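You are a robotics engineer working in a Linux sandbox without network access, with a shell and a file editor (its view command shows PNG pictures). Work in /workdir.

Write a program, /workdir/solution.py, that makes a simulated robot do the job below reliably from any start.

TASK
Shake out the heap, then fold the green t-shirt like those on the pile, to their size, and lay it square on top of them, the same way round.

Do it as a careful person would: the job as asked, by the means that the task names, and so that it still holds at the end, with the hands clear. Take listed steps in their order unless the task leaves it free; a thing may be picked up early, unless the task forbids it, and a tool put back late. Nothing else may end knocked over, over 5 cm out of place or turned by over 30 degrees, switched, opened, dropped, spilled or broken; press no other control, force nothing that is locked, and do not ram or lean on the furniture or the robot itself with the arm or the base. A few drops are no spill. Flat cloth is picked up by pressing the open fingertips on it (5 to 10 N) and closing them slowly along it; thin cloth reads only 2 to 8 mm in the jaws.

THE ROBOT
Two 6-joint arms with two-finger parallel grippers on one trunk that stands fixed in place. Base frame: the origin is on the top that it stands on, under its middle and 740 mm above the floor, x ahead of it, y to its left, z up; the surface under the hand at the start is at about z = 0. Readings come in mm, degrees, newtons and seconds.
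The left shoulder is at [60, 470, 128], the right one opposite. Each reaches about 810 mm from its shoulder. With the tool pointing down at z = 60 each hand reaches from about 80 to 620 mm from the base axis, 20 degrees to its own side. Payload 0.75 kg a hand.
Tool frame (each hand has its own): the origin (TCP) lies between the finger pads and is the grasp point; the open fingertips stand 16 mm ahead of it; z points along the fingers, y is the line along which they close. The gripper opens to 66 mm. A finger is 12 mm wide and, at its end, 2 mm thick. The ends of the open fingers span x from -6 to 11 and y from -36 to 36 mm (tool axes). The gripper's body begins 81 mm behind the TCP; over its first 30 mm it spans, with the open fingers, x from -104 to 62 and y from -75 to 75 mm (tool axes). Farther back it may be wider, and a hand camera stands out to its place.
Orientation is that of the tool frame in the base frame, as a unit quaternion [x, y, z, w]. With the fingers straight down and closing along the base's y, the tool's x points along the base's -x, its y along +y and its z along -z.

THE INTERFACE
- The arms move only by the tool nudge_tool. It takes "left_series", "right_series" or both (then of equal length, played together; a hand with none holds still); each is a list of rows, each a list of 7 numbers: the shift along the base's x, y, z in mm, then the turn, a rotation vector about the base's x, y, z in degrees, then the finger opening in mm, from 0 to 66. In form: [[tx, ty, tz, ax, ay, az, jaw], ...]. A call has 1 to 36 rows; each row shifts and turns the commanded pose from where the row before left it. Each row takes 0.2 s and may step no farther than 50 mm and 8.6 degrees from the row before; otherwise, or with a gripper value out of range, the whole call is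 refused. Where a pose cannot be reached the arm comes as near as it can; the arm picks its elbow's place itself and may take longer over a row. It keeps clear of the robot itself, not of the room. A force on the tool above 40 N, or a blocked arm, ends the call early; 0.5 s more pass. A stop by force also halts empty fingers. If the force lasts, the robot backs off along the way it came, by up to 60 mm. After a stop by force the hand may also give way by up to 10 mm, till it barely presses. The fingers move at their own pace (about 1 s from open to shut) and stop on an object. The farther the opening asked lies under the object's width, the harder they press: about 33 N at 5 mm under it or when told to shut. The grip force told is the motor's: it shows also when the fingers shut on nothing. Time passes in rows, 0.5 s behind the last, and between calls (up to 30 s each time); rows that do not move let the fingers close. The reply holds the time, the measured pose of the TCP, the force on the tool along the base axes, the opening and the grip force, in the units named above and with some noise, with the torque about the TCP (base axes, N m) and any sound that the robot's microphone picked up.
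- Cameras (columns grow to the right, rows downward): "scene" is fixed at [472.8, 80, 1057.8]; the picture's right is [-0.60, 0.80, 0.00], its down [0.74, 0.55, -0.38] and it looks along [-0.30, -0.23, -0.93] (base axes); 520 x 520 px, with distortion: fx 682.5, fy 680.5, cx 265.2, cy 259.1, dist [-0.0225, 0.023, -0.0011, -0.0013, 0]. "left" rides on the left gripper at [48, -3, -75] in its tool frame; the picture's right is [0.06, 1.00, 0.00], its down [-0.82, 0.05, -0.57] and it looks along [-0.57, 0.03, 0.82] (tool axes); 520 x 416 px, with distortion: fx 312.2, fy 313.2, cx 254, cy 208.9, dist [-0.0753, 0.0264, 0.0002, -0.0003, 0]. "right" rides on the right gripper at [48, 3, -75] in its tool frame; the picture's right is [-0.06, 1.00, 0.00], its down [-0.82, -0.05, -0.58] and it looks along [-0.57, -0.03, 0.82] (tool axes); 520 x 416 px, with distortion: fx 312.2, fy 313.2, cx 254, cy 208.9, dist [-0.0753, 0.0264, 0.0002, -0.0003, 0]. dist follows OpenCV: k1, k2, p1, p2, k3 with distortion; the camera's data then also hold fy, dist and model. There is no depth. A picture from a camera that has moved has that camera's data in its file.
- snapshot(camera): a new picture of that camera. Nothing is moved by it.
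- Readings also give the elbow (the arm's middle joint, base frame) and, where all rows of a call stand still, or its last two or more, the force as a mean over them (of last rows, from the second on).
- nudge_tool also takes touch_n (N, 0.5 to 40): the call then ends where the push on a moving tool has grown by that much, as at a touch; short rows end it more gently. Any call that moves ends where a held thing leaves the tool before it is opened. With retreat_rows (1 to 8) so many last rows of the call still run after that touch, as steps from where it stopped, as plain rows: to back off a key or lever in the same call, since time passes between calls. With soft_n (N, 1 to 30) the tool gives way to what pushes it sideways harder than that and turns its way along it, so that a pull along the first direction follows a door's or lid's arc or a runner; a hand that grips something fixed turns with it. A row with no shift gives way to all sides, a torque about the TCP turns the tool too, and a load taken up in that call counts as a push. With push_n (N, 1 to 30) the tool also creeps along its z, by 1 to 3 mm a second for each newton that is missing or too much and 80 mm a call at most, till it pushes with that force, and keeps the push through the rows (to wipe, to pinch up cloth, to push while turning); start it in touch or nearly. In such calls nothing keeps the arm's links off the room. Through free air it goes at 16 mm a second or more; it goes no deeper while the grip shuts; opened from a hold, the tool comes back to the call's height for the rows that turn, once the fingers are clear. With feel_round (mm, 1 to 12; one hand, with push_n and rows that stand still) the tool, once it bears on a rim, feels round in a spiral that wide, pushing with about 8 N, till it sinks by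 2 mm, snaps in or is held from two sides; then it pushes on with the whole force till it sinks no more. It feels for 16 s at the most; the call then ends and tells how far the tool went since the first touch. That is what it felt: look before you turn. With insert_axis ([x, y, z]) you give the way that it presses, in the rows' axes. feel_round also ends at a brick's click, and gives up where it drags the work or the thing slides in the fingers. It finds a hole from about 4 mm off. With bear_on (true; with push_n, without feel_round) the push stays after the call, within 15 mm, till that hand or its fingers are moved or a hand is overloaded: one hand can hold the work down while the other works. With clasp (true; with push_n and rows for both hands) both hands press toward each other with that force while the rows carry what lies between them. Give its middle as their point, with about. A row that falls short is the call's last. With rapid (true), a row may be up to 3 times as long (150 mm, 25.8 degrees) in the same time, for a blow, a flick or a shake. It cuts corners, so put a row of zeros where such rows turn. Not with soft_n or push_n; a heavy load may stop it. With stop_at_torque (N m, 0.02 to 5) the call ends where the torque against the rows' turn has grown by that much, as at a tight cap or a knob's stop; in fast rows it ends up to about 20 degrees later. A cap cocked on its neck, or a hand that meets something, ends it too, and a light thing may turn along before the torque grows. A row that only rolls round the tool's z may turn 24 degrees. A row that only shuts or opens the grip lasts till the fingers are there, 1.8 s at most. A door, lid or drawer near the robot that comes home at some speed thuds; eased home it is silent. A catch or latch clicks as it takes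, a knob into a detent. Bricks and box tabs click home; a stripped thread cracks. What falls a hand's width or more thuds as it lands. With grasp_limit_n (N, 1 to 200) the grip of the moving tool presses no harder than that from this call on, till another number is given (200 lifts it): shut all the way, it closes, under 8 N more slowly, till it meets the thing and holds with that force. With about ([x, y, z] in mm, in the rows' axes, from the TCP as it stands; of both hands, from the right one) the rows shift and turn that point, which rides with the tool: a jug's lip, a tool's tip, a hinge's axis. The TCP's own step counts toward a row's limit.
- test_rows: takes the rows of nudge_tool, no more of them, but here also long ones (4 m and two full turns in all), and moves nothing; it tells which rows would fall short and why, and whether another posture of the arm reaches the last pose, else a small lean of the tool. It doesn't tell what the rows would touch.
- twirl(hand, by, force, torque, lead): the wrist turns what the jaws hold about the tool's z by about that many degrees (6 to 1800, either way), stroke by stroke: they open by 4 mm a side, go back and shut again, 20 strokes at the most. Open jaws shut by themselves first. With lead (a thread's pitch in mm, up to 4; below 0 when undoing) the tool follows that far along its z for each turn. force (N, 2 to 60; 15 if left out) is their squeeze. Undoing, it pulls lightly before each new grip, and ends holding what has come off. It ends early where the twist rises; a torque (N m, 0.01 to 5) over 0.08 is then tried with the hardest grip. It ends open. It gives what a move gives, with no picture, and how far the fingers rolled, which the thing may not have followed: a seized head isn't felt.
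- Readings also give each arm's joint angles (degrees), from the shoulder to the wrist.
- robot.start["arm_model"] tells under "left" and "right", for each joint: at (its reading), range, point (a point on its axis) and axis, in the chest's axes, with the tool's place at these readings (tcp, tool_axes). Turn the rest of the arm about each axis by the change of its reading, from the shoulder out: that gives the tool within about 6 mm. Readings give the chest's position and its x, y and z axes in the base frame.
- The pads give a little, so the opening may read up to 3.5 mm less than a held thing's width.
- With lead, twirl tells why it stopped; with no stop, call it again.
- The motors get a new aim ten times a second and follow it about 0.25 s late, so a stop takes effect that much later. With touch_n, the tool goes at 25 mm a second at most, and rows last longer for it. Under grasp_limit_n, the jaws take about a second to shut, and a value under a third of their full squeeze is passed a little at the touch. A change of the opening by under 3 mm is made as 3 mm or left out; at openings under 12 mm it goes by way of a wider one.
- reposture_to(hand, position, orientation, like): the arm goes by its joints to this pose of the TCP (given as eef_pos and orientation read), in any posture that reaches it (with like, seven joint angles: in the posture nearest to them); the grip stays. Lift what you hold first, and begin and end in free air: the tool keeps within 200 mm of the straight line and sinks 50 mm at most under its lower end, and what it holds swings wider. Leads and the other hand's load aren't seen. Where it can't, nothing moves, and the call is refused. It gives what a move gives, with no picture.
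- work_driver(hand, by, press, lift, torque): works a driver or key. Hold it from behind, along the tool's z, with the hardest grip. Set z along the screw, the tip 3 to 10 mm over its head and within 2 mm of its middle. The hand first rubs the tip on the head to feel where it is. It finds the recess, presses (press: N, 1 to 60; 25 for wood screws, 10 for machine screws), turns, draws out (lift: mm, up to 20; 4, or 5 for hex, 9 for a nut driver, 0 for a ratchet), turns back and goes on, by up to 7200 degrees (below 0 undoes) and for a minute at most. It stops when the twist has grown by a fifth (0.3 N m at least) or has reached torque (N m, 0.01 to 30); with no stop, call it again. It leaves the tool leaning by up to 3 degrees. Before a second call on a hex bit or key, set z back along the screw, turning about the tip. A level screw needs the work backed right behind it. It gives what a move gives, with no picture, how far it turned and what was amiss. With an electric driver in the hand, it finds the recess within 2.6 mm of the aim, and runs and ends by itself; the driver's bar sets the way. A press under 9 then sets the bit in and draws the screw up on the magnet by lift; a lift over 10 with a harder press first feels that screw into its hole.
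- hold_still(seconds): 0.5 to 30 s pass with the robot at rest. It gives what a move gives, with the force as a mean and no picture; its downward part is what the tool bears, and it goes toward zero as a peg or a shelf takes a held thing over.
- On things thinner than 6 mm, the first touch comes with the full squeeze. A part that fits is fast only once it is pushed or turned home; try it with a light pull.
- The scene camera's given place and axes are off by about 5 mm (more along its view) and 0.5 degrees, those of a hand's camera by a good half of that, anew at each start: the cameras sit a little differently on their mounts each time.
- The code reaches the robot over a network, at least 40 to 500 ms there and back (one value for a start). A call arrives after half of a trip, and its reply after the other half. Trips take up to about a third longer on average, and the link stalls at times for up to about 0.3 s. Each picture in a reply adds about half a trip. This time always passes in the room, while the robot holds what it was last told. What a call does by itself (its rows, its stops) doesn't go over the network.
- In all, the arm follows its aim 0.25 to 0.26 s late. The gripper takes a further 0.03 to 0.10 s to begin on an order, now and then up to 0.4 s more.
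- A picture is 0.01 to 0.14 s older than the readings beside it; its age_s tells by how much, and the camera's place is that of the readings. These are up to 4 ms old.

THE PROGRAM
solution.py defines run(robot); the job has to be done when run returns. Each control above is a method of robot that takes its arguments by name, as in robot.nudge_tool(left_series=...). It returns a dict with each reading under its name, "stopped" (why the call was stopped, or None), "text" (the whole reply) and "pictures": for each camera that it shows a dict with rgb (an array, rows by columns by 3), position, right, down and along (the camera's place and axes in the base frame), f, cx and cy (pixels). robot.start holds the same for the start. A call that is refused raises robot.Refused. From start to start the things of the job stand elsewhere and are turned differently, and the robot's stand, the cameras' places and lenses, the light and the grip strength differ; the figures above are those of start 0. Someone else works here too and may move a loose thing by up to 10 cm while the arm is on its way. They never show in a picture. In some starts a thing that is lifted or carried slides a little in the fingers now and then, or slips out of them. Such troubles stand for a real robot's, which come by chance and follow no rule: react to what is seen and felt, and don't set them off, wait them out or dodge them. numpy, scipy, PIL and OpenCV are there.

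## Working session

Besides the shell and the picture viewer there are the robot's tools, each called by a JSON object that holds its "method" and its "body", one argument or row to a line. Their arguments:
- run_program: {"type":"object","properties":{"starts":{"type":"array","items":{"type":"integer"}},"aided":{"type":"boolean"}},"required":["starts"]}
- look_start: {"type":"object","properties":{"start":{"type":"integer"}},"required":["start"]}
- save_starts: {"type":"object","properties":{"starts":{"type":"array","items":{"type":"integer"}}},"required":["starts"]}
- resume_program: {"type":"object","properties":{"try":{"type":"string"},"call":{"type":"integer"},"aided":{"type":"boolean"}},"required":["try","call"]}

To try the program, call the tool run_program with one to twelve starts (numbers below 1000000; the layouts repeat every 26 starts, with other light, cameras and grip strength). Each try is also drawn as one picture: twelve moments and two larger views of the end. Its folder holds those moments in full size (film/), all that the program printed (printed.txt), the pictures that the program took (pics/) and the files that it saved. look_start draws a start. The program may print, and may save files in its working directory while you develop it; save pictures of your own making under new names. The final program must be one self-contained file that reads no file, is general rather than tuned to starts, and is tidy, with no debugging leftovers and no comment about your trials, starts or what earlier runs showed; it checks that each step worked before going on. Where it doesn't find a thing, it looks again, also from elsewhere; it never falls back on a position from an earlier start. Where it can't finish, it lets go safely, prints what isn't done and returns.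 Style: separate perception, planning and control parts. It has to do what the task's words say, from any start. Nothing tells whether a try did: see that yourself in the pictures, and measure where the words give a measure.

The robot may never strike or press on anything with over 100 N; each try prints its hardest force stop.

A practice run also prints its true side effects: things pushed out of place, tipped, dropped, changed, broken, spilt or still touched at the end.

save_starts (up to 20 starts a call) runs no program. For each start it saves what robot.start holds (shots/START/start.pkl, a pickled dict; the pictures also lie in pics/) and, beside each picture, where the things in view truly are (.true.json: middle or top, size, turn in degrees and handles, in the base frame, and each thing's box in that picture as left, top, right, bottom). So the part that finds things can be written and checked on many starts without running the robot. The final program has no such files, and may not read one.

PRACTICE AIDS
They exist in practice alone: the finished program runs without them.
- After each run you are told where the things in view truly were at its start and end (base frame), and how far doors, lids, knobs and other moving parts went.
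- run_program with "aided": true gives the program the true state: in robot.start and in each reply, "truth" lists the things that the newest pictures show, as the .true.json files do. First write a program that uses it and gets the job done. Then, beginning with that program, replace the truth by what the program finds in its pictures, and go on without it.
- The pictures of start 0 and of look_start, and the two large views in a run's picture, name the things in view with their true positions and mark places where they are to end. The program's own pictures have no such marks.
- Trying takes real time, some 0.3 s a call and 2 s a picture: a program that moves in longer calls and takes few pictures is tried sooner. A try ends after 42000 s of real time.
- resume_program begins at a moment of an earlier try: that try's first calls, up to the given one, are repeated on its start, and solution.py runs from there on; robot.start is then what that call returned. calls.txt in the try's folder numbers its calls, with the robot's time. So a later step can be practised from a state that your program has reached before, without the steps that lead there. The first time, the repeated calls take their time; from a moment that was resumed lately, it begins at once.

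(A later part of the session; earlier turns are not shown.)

View /workdir/view/a.png

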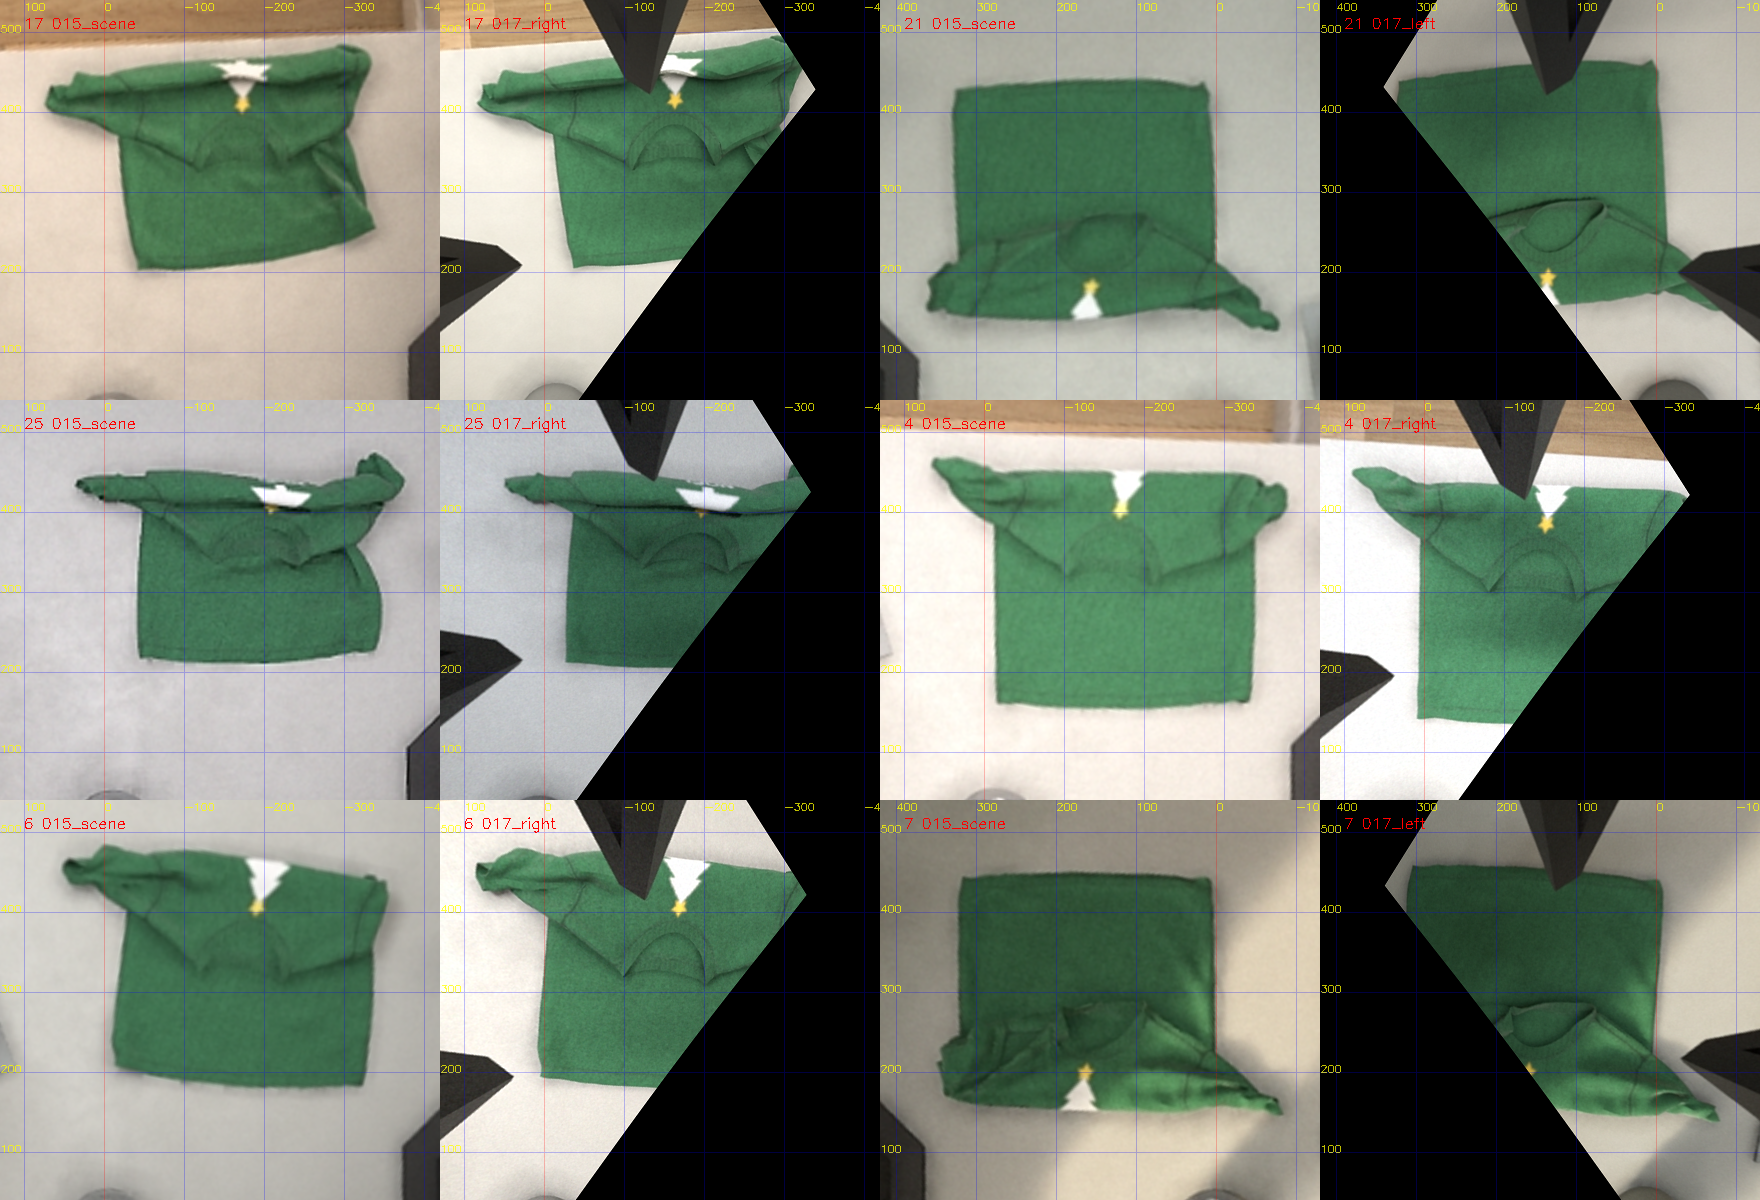

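```bash
cd /workdir && ls -la . exp tools runs && cat exp/lib3.py
```

```text
.:
total 56
drwxr-xr-x  9 agent agent  4096 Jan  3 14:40 .
drwxr-xr-x 22 root  root   4096 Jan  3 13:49 ..
drwxr-xr-x  2 agent agent  4096 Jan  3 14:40 exp
drwxr-xr-x  2 agent agent  4096 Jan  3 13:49 pics
drwxr-xr-x 29 agent agent  4096 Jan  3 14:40 runs
drwxr-xr-x 28 agent agent  4096 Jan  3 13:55 shots
-rw-r--r--  1 agent agent 12515 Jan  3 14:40 solution.py
drwxr-xr-x  3 agent agent  4096 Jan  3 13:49 start0
drwxr-xr-x  2 agent agent  4096 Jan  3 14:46 tools
drwxr-xr-x  2 agent agent  4096 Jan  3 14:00 view

exp:
total 60
drwxr-xr-x 2 agent agent  4096 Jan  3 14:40 .
drwxr-xr-x 9 agent agent  4096 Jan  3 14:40 ..
-rw-r--r-- 1 agent agent   951 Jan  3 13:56 e1.py
-rw-r--r-- 1 agent agent  1104 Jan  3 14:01 e2.py
-rw-r--r-- 1 agent agent  1176 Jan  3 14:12 e3.py
-rw-r--r-- 1 agent agent  3213 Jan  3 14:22 e4.py
-rw-r--r-- 1 agent agent  1101 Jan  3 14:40 e5.py
-rw-r--r-- 1 agent agent  2446 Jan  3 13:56 lib0.py
-rw-r--r-- 1 agent agent  5235 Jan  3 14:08 lib1.py
-rw-r--r-- 1 agent agent  7919 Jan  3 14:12 lib2.py
-rw-r--r-- 1 agent agent 11414 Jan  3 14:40 lib3.py

runs:
total 116
drwxr-xr-x 29 agent agent 4096 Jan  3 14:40 .
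drwxr-xr-x  9 agent agent 4096 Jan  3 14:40 ..
drwxr-xr-x  3 agent agent 4096 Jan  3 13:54 002_start1
drwxr-xr-x  4 agent agent 4096 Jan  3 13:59 004_start25
drwxr-xr-x  4 agent agent 4096 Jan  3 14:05 005_start17
drwxr-xr-x  4 agent agent 4096 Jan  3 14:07 005_start25
drwxr-xr-x  4 agent agent 4096 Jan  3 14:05 005_start7
drwxr-xr-x  4 agent agent 4096 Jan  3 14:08 006_start1
drwxr-xr-x  4 agent agent 4096 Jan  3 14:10 006_start17
drwxr-xr-x  4 agent agent 4096 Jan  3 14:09 006_start18
drwxr-xr-x  4 agent agent 4096 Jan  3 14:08 006_start25
drwxr-xr-x  4 agent agent 4096 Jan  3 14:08 006_start4
drwxr-xr-x  4 agent agent 4096 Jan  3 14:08 006_start6
drwxr-xr-x  4 agent agent 4096 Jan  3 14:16 007_start17
drwxr-xr-x  4 agent agent 4096 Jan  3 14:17 007_start4
drwxr-xr-x  4 agent agent 4096 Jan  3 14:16 007_start6
drwxr-xr-x  4 agent agent 4096 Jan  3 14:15 007_start7
drwxr-xr-x  4 agent agent 4096 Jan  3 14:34 008_start17
drwxr-xr-x  4 agent agent 4096 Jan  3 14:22 008_start21
drwxr-xr-x  4 agent agent 4096 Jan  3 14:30 008_start25
drwxr-xr-x  4 agent agent 4096 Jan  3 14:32 008_start4
drwxr-xr-x  4 agent agent 4096 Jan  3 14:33 008_start6
drwxr-xr-x  4 agent agent 4096 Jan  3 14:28 008_start7
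drwxr-xr-x  4 agent agent 4096 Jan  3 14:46 009_start17
drwxr-xr-x  4 agent agent 4096 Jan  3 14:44 009_start21
drwxr-xr-x  4 agent agent 4096 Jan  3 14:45 009_start25
drwxr-xr-x  4 agent agent 4096 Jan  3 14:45 009_start4
drwxr-xr-x  4 agent agent 4096 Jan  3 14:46 009_start6
drwxr-xr-x  4 agent agent 4096 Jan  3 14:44 009_start7

tools:
total 36
drwxr-xr-x 2 agent agent 4096 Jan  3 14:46 .
drwxr-xr-x 9 agent agent 4096 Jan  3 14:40 ..
-rw-r--r-- 1 agent agent 1910 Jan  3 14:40 fake.py
-rw-r--r-- 1 agent agent 1603 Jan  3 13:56 geo.py
-rw-r--r-- 1 agent agent  524 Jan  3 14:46 hand.py
-rw-r--r-- 1 agent agent  252 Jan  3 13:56 o2.py
-rw-r--r-- 1 agent agent  925 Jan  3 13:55 overview.py
-rw-r--r-- 1 agent agent  431 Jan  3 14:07 pics.py
-rw-r--r-- 1 agent agent  636 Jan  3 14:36 tops.py
import numpy as np, cv2, time, json, pickle
from scipy.spatial.transform import Rotation as Rot, Slerp
H=('left','right')
SH={'left':np.array([60.,470,128]),'right':np.array([60.,-470,128])}
_log=None
def log(*a):
    global _log
    if _log is None: _log=open('log.txt','w')
    print(*a,file=_log,flush=True)
def Rz(d): return Rot.from_euler('z',d,degrees=True).as_matrix()
def Ry(d): return Rot.from_euler('y',d,degrees=True).as_matrix()
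def Rx(d): return Rot.from_euler('x',d,degrees=True).as_matrix()
def RV(v): return Rot.from_rotvec(v,degrees=True).as_matrix()
def tool(yaw,tilt=0,roll=0): return Rz(yaw)@Ry(180-tilt)@Rz(roll)
def bearing(h,p): return np.degrees(np.arctan2(p[1]-SH[h][1],p[0]-SH[h][0]))
def U(v): v=np.array(v,float)[:2]; return v/np.linalg.norm(v)
def ang(v): return np.degrees(np.arctan2(v[1],v[0]))
def P(xy,z): return np.array([xy[0],xy[1],z],float)
I=lambda v:np.round(np.array(v)).astype(int).tolist()
# poses are (fingertip point, R)
HAND=np.array([[0,22,-21,12],[0,-22,-21,12],[0,28,-61,20],[0,-28,-61,20],[0,55,-113,24],[0,-55,-113,24],[0,0,-130,46],[0,0,-176,42],[0,0,-216,46],[-60,0,-131,26],[-92,0,-136,32],[44,0,-104,20]],float)
RAD=np.r_[HAND[:,3],48,45,42,40,40,40]
XMAX=[900]
def solve(h,p,R):
    R=np.asarray(R).reshape(-1,3,3); p=np.broadcast_to(np.asarray(p,float),(len(R),3))
    W=p-216*R[:,:,2]-SH[h]; r=np.hypot(W[:,0],W[:,1]); d=np.linalg.norm(W,axis=1)
    psi=np.arctan2(W[:,1],W[:,0]); e=np.arctan2(r,W[:,2])
    a=e-np.arccos(np.clip((305.9**2+d*d-300**2)/(2*305.9*d),-1,1)); f=e+np.arccos(np.clip((300**2+d*d-305.9**2)/(2*300*d),-1,1))
    M=np.swapaxes(Rot.from_euler('ZY',np.c_[psi,f]).as_matrix(),1,2)@R
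    q2=np.degrees(a)-11.25; q4=np.degrees(f)-q2
    q6=np.degrees(np.arccos(np.clip(M[:,2,2],-1,1))); q5=np.degrees(np.arctan2(M[:,1,2],M[:,0,2])); q7=np.degrees(np.arctan2(M[:,2,1],-M[:,2,0]))
    E=SH[h]+305.9*np.c_[np.sin(a)*np.cos(psi),np.sin(a)*np.sin(psi),np.cos(a)]
    C=p[:,None]+np.einsum('nij,kj->nki',R,HAND[:,:3]); Wr=W+SH[h]
    t=np.linspace(0,.85,6)[None,:,None]
    C=np.concatenate([C,E[:,None]*(1-t)+Wr[:,None]*t],1); rad=RAD; low=C[:,:,2]-rad
    base=np.hypot(C[:,:12,0]-60,C[:,:12,1]-SH[h][1])-rad[:12]-np.where(low[:,:12]<30,105,np.where(low[:,:12]<190,65,-999))
    m=np.min([598-d,3*(68-q2),3*(172-q4),3*(q6-8),3*(124-q6),150-abs(q5),2*(172-abs(q7)),r-70,
        560-(abs(C[:,:,1])+rad).max(1),(C[:,:,0]-rad).min(1)+190,XMAX[0]-(C[:,:,0]+rad).max(1),
        (np.hypot(C[:,:,0],C[:,:,1])-rad-np.where(low<70,50,25)).min(1)-4,low[:,4:].min(1),base.min(1)],axis=0)
    return m,C,np.c_[np.degrees(psi),q2,q4,q5,q6,q7]
def fk(h,q):
    A=Rz(q[0]); W=SH[h]+A@(305.9*Ry(q[1]+11.25)[:,2]+300*Ry(q[1]+q[2])[:,2]); R=A@Ry(q[1]+q[2])@Rz(q[3])@Ry(q[4])@Rz(q[5])
    return W+216*R[:,2],R
def margin(h,p,R): return solve(h,p,R)[0][0]
def gaps(A,B): return (np.linalg.norm(A[...,:,None,:]-B[...,None,:,:],axis=-1)-RAD[:,None]-RAD[None]).min((-1,-2))
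def gap(L,Rr): return gaps(solve('left',*L)[1][0],solve('right',*Rr)[1][0])
_g=np.array([(x,y,z) for x in range(-96,97,8) for y in range(-96,97,8) for z in range(-90,91,15)],float)
_g=_g[np.argsort(np.linalg.norm(_g,axis=1),kind='stable')]; _G=RV(_g)
def near(h,p,R,other=None,need=5):
    for a,b in((0,1),(1,300),(300,1500),(1500,len(_G))):
        c=_G[a:b]@R; m,C,q=solve(h,p,c); g=m>need
        if other is not None and g.any(): g[g]=gaps(C[g],other)>15
        if g.any(): return c[np.argmax(g)]
    raise Exception('unreachable %s %s'%(h,I(p)))
def mix(A,B,t): return A[0]+(B[0]-A[0])*t,RV(t*Rot.from_matrix(B[1]@A[1].T).as_rotvec(degrees=True))@A[1]
def repair(st,hs):
    st=dict(st)
    for h in hs: st[h]=(st[h][0],near(h,*st[h]))
    if gap(st['left'],st['right'])<12:
        for h in hs[::-1]:
            o=H[1-H.index(h)]
            try: st[h]=(st[h][0],near(h,*st[h],other=solve(o,*st[o])[1][0])); break
            except Exception: pass
    return st
def refine(A,B,hs,depth=0):
    ts=np.linspace(0,1,9)[1:-1]; S=[{h:mix(A[h],B[h],t) for h in H} for t in ts]
    sol={h:solve(h,[s[h][0] for s in S],[s[h][1] for s in S]) for h in H}
    m=np.min([sol[h][0] for h in hs]+[gaps(sol['left'][1],sol['right'][1])-8],axis=0)
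    if m.min()>-2: return [B]
    if depth>2: log('     path margin',m.min().round()); return [B]
    M=repair(S[int(np.clip(np.argmin(m),2,4))],hs)
    return refine(A,M,hs,depth+1)+refine(M,B,hs,depth+1)
class Bot:
    def __init__(s,robot):
        s.r=robot; s.last=robot.start
        s.jaw={h:robot.start[h+'_grip_width'] for h in H}
        s.jaw={h:(66 if v>60 else 0 if robot.start[h+'_finger_force']>5 else v) for h,v in s.jaw.items()}
        s.cmd={h:s.pose(h) for h in H}; s.t0=time.time(); s.truth=robot.start.get('truth'); s.n=0
    def pose(s,h):
        R=Rot.from_quat(s.last[h+'_orientation']).as_matrix(); return np.array(s.last[h+'_eef_pos'],float)+16*R[:,2],R
    def tee(s): return [t for t in s.truth if t['name']=='green t-shirt'][0]
    def show(s,tag='',hands=H):
        l=s.last
        o='%s #%d t%.1f w%.0f'%(tag,s.n,l['clock'],time.time()-s.t0)
        for h in hands: o+=' | %s %s c%s F%s w%.1f'%(h[0],I(s.pose(h)[0]),I(s.cmd[h][0]),I(l[h+'_ft_force']),l[h+'_grip_width'])
        log(o)
        for t in s.truth or []:
            if t.get('name')=='green t-shirt': log('     tee',I(t['own_corners']),I(t['neck']),t['lies_open'],'top',t['top_z'])
    def send(s,states,jaws,**kw):
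        hs=list(jaws[0])
        for i in range(0,len(states),36):
            rows={h:[] for h in hs}; cur=dict(s.cmd)
            for st,j in zip(states[i:i+36],jaws[i:i+36]):
                for h in hs:
                    (p0,R0),(p,R)=cur[h],st[h]; cur[h]=st[h]
                    rows[h].append([float(v) for v in np.r_[p-16*R[:,2]-p0+16*R0[:,2],Rot.from_matrix(R@R0.T).as_rotvec(degrees=True),j[h]]])
            s.last=l=s.r.nudge_tool(**{h+'_series':r for h,r in rows.items()},**kw); s.n+=1
            s.truth=l.get('truth') or s.truth
            for ln in l['text'].split('\n'):
                if not any(k in ln.split(':')[0] for k in('clock','eef','orient','ft_','grip_w','finger_f','joint angles','joints allow','elbow','chest','mean force','so far')): log('     !',ln[:200])
            s.short=bool(l['stopped']) or 'out of reach' in l['text']
            for h in hs:
                p,R=s.cmd[h]=cur[h]; s.jaw[h]=rows[h][-1][6]
                if s.short: s.cmd[h]=s.pose(h)
                elif 'push_n' in kw: s.cmd[h]=(p+R[:,2]*((s.pose(h)[0]-p)@R[:,2]),R)
            if s.short: return False
        return True
    def still(s,jaw,n=1,**kw): return s.send([s.cmd]*n,[jaw]*n,**kw)
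    def path(s,pts,step=45,turn=8,**kw):
        cur=dict(s.cmd); hs=[h for h in H if any(h in t for t in pts)]; jaw={h:s.jaw[h] for h in hs}; S=[];J=[]
        for tg in pts:
            B=dict(cur); j1=dict(jaw); n0=len(S)
            for h in hs:
                if h in tg:
                    t=tg[h]; B[h]=(np.array(t[0],float),t[1] if len(t)>1 and t[1] is not None else cur[h][1])
                    if len(t)>2: j1[h]=t[2]
            for B in refine(cur,repair(B,hs),hs):
                n=max([tg.get('n',1)]+[int(np.ceil(max(np.linalg.norm(B[h][0]-cur[h][0])/tg.get('step',step),Rot.from_matrix(B[h][1]@cur[h][1].T).magnitude()*57.3/turn))) for h in hs])
                S+=[{h:mix(cur[h],B[h],(i+1)/n) for h in H} for i in range(n)]; cur=B
            n=len(S)-n0; J+=[{h:jaw[h]+(j1[h]-jaw[h])*(i+1)/n for h in hs} for i in range(n)]; jaw=j1
        return s.send(S,J,**kw)
    def travel(s,goal,floor=70):
        """empty hands, by joints, through a via posture if needed"""
        hs=list(goal); routes={}; T=np.linspace(0,1,25); rng=np.random.default_rng(0)
        for h in H:
            q0=solve(h,*s.cmd[h])[2][0]
            if h not in hs: routes[h]=[(0,np.tile(q0,(25,1)),np.tile(solve(h,*s.cmd[h])[1],(25,1,1)))]; continue
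            q1=solve(h,goal[h][0],goal[h][1])[2][0]; out=[]
            lo=min(floor,s.cmd[h][0][2]-3,goal[h][0][2]-3); need=min(-2,margin(h,*s.cmd[h])-2)
            for k in range(150):
                dq=rng.normal(size=6)*[12,10,14,12,18,12]*(0 if k==0 else .4+k/100)
                Q=q0+(q1-q0)*T[:,None]+np.sin(np.pi*T)[:,None]*dq
                F=[fk(h,q) for q in Q]; m,C,_=solve(h,[f[0] for f in F],[f[1] for f in F])
                if m.min()>need and min(f[0][2] for f in F)>lo: out.append((np.linalg.norm(dq),Q,C))
                if len(out)>(0 if k==0 and len(hs)==1 and 0 else 5): break
            if not out: raise Exception('no route '+h)
            routes[h]=sorted(out,key=lambda o:o[0])
        best=max(((min(gaps(a[2],b[2]).min(),20)-.01*(a[0]+b[0]),a[1],b[1]) for a in routes['left'] for b in routes['right']),key=lambda o:o[0])
        if best[0]<8: log('     travel gap',round(best[0]))
        Q=dict(zip(H,best[1:]))
        def at(t): return {h:fk(h,[np.interp(t,T,c) for c in Q[h].T]) if h in hs else s.cmd[h] for h in H}
        for n in range(1,100):
            S=[at(t) for t in np.linspace(0,1,n+1)]
            if all(np.linalg.norm(a[h][0]-b[h][0])<46 and Rot.from_matrix(a[h][1]@b[h][1].T).magnitude()<.143 for a,b in zip(S,S[1:]) for h in hs): break
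        return s.send(S[1:],[{h:goal[h][2] for h in hs}]*n)
    def snap(s,c):
        r=s.r.snapshot(camera=c); s.n+=1; s.truth=r.get('truth') or s.truth; return r['pictures'][c]
def pinch_opts(h,g,a,tilt=10,wa=1,also=(),lean=None):
    """a = wished heading of the ridge (square to the closing line)"""
    Y,T,L=[v.ravel() for v in np.meshgrid(np.arange(-180,180,6.),np.arange(-45,51,5.),[0] if lean is None else lean)]
    R=Rot.from_euler('ZXY',np.c_[Y,L,180-T],degrees=True).as_matrix()
    m,C,q=solve(h,P(g,2),R)
    for p in [P(g,90)]+list(also): m=np.minimum(m,solve(h,p,R)[0])
    cost=wa*abs((Y-a+90)%180-90)+.4*abs(T-tilt)+.15*abs(q[:,5])+.1*abs(q[:,3])+abs(L)
    i=np.where(m>5)[0]; i=i[np.argsort(cost[i])]
    if not len(i): raise Exception('no pinch %s %s'%(h,I(g)))
    return R[i],cost[i],C[i],np.c_[Y,T,L][i]
def pinch_pair(G,also={},**k):
    O={h:pinch_opts(h,*G[h],also=also.get(h,()),**k) for h in G}
    if len(G)==1: log('  single',[O[h][3][0] for h in G]); return {h:(G[h][0],O[h][0][0]) for h in G}
    A,B=O['left'],O['right']; c=A[1][:300,None]+B[1][None,:300]; order=np.argsort(c,axis=None)
    for k in range(0,len(order),2000):
        i,j=np.unravel_index(order[k:k+2000],c.shape); g=gaps(A[2][i],B[2][j])>22
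        if g.any():
            i,j=i[np.argmax(g)],j[np.argmax(g)]
            log('  pair',A[3][i],B[3][j]); return {'left':(G['left'][0],A[0][i]),'right':(G['right'][0],B[0][j])}
    raise Exception('no pair')
def pinch(b,G,jaw=36,z0=8,n=7,look=False,quick=False):
    b.travel({h:(P(g,90),R,jaw) for h,(g,R) in G.items()})
    b.path([{h:(P(g,z0),R,jaw) for h,(g,R) in G.items()}]); b.show('pre',list(G))
    b.still({h:jaw for h in G},2,push_n=n); b.show('press',list(G))
    if look:
        for h in G: b.snap(h)
    if quick: b.still({h:0 for h in G})
    else: b.still({h:0 for h in G},push_n=n)
    b.show('shut',list(G))
PARK={'left':(np.array([340,440,230.]),tool(-6),66),'right':(np.array([340,-440,230.]),tool(6),66)}
def release(b,hs=H,jaw=30):
    b.still({h:jaw for h in hs}); b.path([{h:(b.cmd[h][0]+[0,0,70],) for h in hs}]); b.travel({h:PARK[h] for h in hs}); b.snap('scene'); b.show('done',hs)
def lookat(b,h,c,z=330):
    R=near(h,P(c,z)+[0,0,0],tool(bearing(h,c),-30)); b.travel({h:(P(c,z),R,66)}); return b.snap(h)
```

```bash
cd /workdir && cat exp/e5.py && cat tools/fake.py tools/geo.py tools/pics.py tools/tops.py tools/hand.py
```

```text
def laypath(x0,x1,L,z1=14,slip=0):
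    return [(x0,L+25),(x0+(x1-x0)*.15,L-25),(x0+(x1-x0)*.55,L*.42),(x0+(x1-x0)*.85,L*.14+10),(x1,z1)]
def spread(b,quick):
    t=b.tee(); c=np.array(t['centre']); S=sorted([np.array(p) for p in t['own_corners'][2:]],key=lambda p:-p[1])
    G={}
    for h,p in zip(H,S):
        u=U(c-p); G[h]=(p[:2]+u*10,ang(u))
    G=pinch_pair(G)
    pinch(b,G,jaw=30,quick=quick)
    A=c[1]<0; yc=-135 if A else 135
    def both(x,z,w,t): return {'left':([x,yc+w/2,z],tool(-70,t)),'right':([x,yc-w/2,z],tool(70,t))}
    b.path([{h:(b.cmd[h][0]+[0,0,120],) for h in H},both(270,370,340,35),both(270,370,400,35)]); b.show('up')
    b.path([both(270,300,390,35),both(270,300,390,35),both(270,380,400,35),both(270,380,400,35)],step=140,turn=25,rapid=True); b.show('shaken')
    x0,x1=(130,440) if A else (470,150)
    b.path([both(x,z,400,25) for x,z in laypath(x0,x1,290)]); b.show('laid')
    release(b)
    h='right' if A else 'left'
    lookat(b,h,[300,yc],300); b.travel({h:PARK[h]})
def run(robot):
    b=Bot(robot); x=int(b.tee()['centre'][0])
    spread(b,x in(220,230,171))
"""kinematic stand-in to catch errors before a real try"""
import sys,json,pickle,numpy as np,os,runpy,time
from scipy.spatial.transform import Rotation as Rot
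class Fake:
    class Refused(Exception): pass
    def __init__(s,st,tee=None):
        s.start=pickle.load(open(f'/workdir/shots/{st}/start.pkl','rb')); T={}
        for c in ['scene','left','right']:
            for t in json.load(open(f'/workdir/shots/{st}/pics/000_{c}.true.json'))['things']: T[(t['name'],tuple(t['centre']))]=t
        s.start['truth']=list(T.values()); s.l=dict(s.start); s.l['text']='clock: 0'
        if tee: [t for t in s.start['truth'] if t['name']=='green t-shirt'][0].update(tee)
    def nudge_tool(s,**k):
        s.l=dict(s.l)
        for h in('left','right'):
            rows=k.get(h+'_series'); 
            if not rows: continue
            assert len(rows)<=36; f=3 if k.get('rapid') else 1
            for r in rows:
                assert np.linalg.norm(r[:3])<=50*f and np.linalg.norm(r[3:6])<=8.6*f and 0<=r[6]<=66,r
                s.l[h+'_eef_pos']=list(np.array(s.l[h+'_eef_pos'])+r[:3]); s.l[h+'_orientation']=list((Rot.from_rotvec(r[3:6],degrees=True)*Rot.from_quat(s.l[h+'_orientation'])).as_quat()); s.l[h+'_grip_width']=max(r[6],3)
            n=len(rows)
        s.l['clock']+=.2*n+.5
        return s.l
    def snapshot(s,camera): return {'pictures':s.start['pictures']}
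if __name__=='__main__':
    os.makedirs('/tmp/fk',exist_ok=True); os.chdir('/tmp/fk')
    for st in sys.argv[1:]:
        t=time.time(); r=Fake(int(st),json.loads(os.environ.get('TEE','null')))
        try: runpy.run_path('/workdir/solution.py')['run'](r)
        except Exception as e:
            import traceback; print(st,'EXC',traceback.format_exc()[-500:])
        print(st,'t %.0f cpu %.1f'%(r.l['clock'],time.time()-t),[l.strip() for l in open('log.txt') if 'margin' in l or 'gap' in l or 'pair' in l or 'single' in l])
import numpy as np, cv2, json, pickle
def project(p, P):
    P=np.asarray(P,float)-np.asarray(p['position'])
    z=P@np.asarray(p['along']); x=P@np.asarray(p['right'])/z; y=P@np.asarray(p['down'])/z
    k1,k2,p1,p2,k3=p['dist']; r2=x*x+y*y; g=1+k1*r2+k2*r2**2+k3*r2**3
    u=p['cx']+p['f']*(x*g+2*p1*x*y+p2*(r2+2*x*x)); v=p['cy']+p['fy']*(y*g+p1*(r2+2*y*y)+2*p2*x*y)
    u=np.where((z>0)&(r2<2.5),u,-1e4)
    return np.stack([u,v],-1)
def topdown(p,z=0,xr=(-300,750),yr=(-750,750),mm=3,grid=True):
    xs=np.arange(xr[1],xr[0],-mm); ys=np.arange(yr[1],yr[0],-mm)
    X,Y=np.meshgrid(xs,ys,indexing='ij')
    uv=project(p,np.stack([X,Y,X*0+z],-1)).astype(np.float32)
    im=cv2.remap(p['rgb'][:,:,::-1].copy(),uv[...,0],uv[...,1],cv2.INTER_CUBIC)
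    if grid:
        o=im.copy()
        for x in range(-1000,1000,100):
            r=int((xr[1]-x)/mm); cv2.line(o,(0,r),(im.shape[1],r),(255,0,0) if x else (0,0,255),1); cv2.putText(im,str(x),(0,r),0,0.35,(0,255,255),1)
            c=int((yr[1]-x)/mm); cv2.line(o,(c,0),(c,im.shape[0]),(255,0,0) if x else (0,0,255),1); cv2.putText(im,str(x),(c,10),0,0.35,(0,255,255),1)
        im=cv2.addWeighted(im,.75,o,.25,0)
    return im
def loadpic(path):
    p=json.load(open(path.replace('.png','.json'))); p['rgb']=cv2.imread(path)[:,:,::-1].copy()
    return p
def sheet(ims,n):
    ims=list(ims)
    h=max(i.shape[0] for i in ims); w=max(i.shape[1] for i in ims)
    ims=[cv2.copyMakeBorder(i,0,h-i.shape[0],0,w-i.shape[1],0) for i in ims]
    while len(ims)%n: ims.append(ims[0]*0)
    return np.vstack([np.hstack(ims[i:i+n]) for i in range(0,len(ims),n)])
import sys,glob
from geo import *
n=int(sys.argv[1]); sc=float(sys.argv[2]); ims=[]
for a in sys.argv[3:]:
    for f in sorted(glob.glob('/workdir/runs/'+a)):
        im=cv2.resize(cv2.imread(f),None,fx=sc,fy=sc,interpolation=cv2.INTER_AREA if sc<1 else cv2.INTER_CUBIC)
        cv2.putText(im,f.split('/')[3][4:]+' '+f.split('/')[-1][:-4],(3,14),0,0.45,(0,0,255),1); ims.append(im)
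cv2.imwrite('/workdir/view/a.png',sheet(ims,n))
import sys,glob
from geo import *
n=int(sys.argv[1]); mm=float(sys.argv[2]); rows=[]
for a in sys.argv[3:]:
    ims=[]
    for f in sorted(glob.glob('/workdir/runs/'+a)):
        if f.endswith('000_scene.png') or not f.endswith('scene.png'): continue
        st=int(f.split('/')[3].split('start')[1].split('_')[0])%26
        im=topdown(loadpic(f),xr=(0,540),yr=(-130,450) if st in(1,7,8,15,19,21) else (-450,130),mm=mm)
        cv2.putText(im,f.split('/')[3][9:]+' '+f.split('/')[-1][:3],(23,28),0,0.5,(0,0,255),1); ims.append(im)
    ims=ims[-n:]
    rows+=ims+[ims[0]*0]*(n-len(ims))
cv2.imwrite('/workdir/view/a.png',sheet(rows,n))
import sys,glob
from geo import *
n=int(sys.argv[1]); mm=float(sys.argv[2]); ims=[]
for a in sys.argv[3:]:
    for f in sorted(glob.glob('/workdir/runs/'+a)):
        if '/000_' in f: continue
        st=int(f.split('/')[3].split('start')[1].split('_')[0])%26
        im=topdown(loadpic(f),xr=(40,540),yr=(-130,420) if st in(1,7,8,15,19,21) else (-420,130),mm=mm)
        cv2.putText(im,f.split('/')[3][9:]+' '+f.split('/')[-1][:-4],(23,28),0,0.5,(0,0,255),1); ims.append(im)
cv2.imwrite('/workdir/view/a.png',sheet(ims,n))
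```

```bash
cd /workdir/tools && python tops.py 1 1.5 '009_start4/pics/*' && cp ../view/a.png ../view/b.png && python pics.py 3 1 '009_*/pics/*scene.png' ; ls ../runs/009_start4/pics ../runs/009_start4; cat ../runs/009_start4/calls.txt | cut -c1-200; cat ../runs/009_start4/log.txt; cat ../shots/4/pics/000_scene.true.json
```

```text
../runs/009_start4:
calls.txt
film
film.png
log.txt
pics
printed.txt
solution.py

../runs/009_start4/pics:
000_left.json
000_left.png
000_right.json
000_right.png
000_scene.json
000_scene.png
015_scene.json
015_scene.png
017_right.json
017_right.png
1 3.6 s nudge_tool
2 4.8 s nudge_tool
3 5.9 s nudge_tool
4 11.7 s nudge_tool
5 14.9 s nudge_tool
6 16.4 s nudge_tool
7 20.4 s nudge_tool
8 21.8 s nudge_tool
9 22.9 s nudge_tool
10 26.0 s nudge_tool
11 26.2 s snapshot
12 28.9 s nudge_tool
13 29.2 s snapshot
14 31.7 s nudge_tool
  pair [-90.  25.   0.] [102.  10.   0.]
pre #2 t4.8 w5 | l [176, 36, 13] c[175, 32, 8] F[0, 0, 2] w29.9 | r [190, -155, 11] c[190, -152, 8] F[2, 1, 2] w29.9
     tee [[249, -99, 1], [181, -75, 1], [175, 41, 1], [192, -162, 1]] [111, -11, 5] 0.2 top 111.0
press #3 t5.9 w17 | l [176, 35, 6] c[175, 32, 7] F[-1, 1, 2] w29.9 | r [191, -153, 6] c[190, -152, 6] F[1, 0, 5] w29.9
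     tee [[249, -99, 1], [181, -75, 1], [175, 41, 1], [192, -160, 1]] [111, -12, 5] 0.2 top 111.0
shut #4 t11.7 w85 | l [174, 30, 5] c[175, 30, 5] F[-2, 5, 9] w3.4 | r [191, -151, 5] c[190, -152, 5] F[1, 0, 9] w3.6
     tee [[249, -100, 1], [181, -75, 1], [176, 36, 8], [188, -160, 1]] [111, -11, 5] 0.19 top 111.0
up #5 t14.9 w117 | l [270, 56, 360] c[270, 65, 370] F[3, -6, 4] w3.1 | r [271, -334, 360] c[270, -335, 370] F[0, 1, -4] w3.1
     tee [[295, -316, 76], [281, -19, 67], [272, 67, 360], [262, -354, 325]] [276, -152, 243] 0.17 top 370.0
shaken #6 t16.4 w136 | l [266, 62, 372] c[270, 65, 380] F[-2, 4, -6] w3.1 | r [268, -334, 371] c[270, -335, 380] F[-2, 0, -5] w3.1
     tee [[285, -309, 87], [279, -12, 84], [267, 73, 372], [259, -354, 335]] [270, -149, 257] 0.15 top 382.0
laid #7 t20.4 w196 | l [434, 64, 6] c[440, 65, 14] F[-4, 3, 1] w3.1 | r [429, -332, 10] c[440, -335, 14] F[-7, 0, 8] w3.1
     tee [[154, -313, 11], [155, -3, 2], [433, 69, 8], [401, -356, 16]] [317, -142, 6] 0.64 top 35.0
done #11 t26.0 w248 | l [341, 435, 225] c[340, 440, 230] F[4, -1, 2] w66.0 | r [337, -440, 217] c[340, -440, 230] F[0, 1, -3] w66.0
     tee [[155, -313, 11], [155, -3, 2], [448, 65, 5], [391, -357, 20]] [317, -142, 6] 0.65 top 35.0
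{"time_s": 0.0, "things": [{"name": "green t-shirt", "centre": [176.0, -69.0, 32.0], "corners": [[245.0, -159.0, 4.0], [185.0, 58.0, 8.0], [107.0, 14.0, 2.0], [196.0, -189.0, 3.0]], "top_z": 111.0, "own_corners": [[249.0, -99.0, 1.0], [181.0, -75.0, 1.0], [175.0, 42.0, 1.0], [192.0, -162.0, 1.0]], "lies_open": 0.2, "neck": [111.0, -11.0, 5.0], "box": [273, 235, 357, 301]}, {"name": "folded green t-shirt", "centre": [312.0, 275.0, 39.0], "size": [189.0, 229.0, 21.0], "yaw": 109.0, "tilt": 0, "foot_top_z": [29.0, 50.0], "box": [144, 197, 230, 286]}, {"name": "folded green t-shirt", "centre": [303.0, 267.0, 18.0], "size": [189.0, 229.0, 21.0], "yaw": 106.0, "tilt": 0, "foot_top_z": [6.0, 30.0], "box": [176, 200, 233, 287]}, {"name": "pile board", "centre": [308.0, 269.0, 4.0], "size": [220.0, 260.0, 8.0], "yaw": 107.0, "tilt": 0, "foot_top_z": [0.0, 8.0], "box": [138, 190, 247, 304]}]}
```

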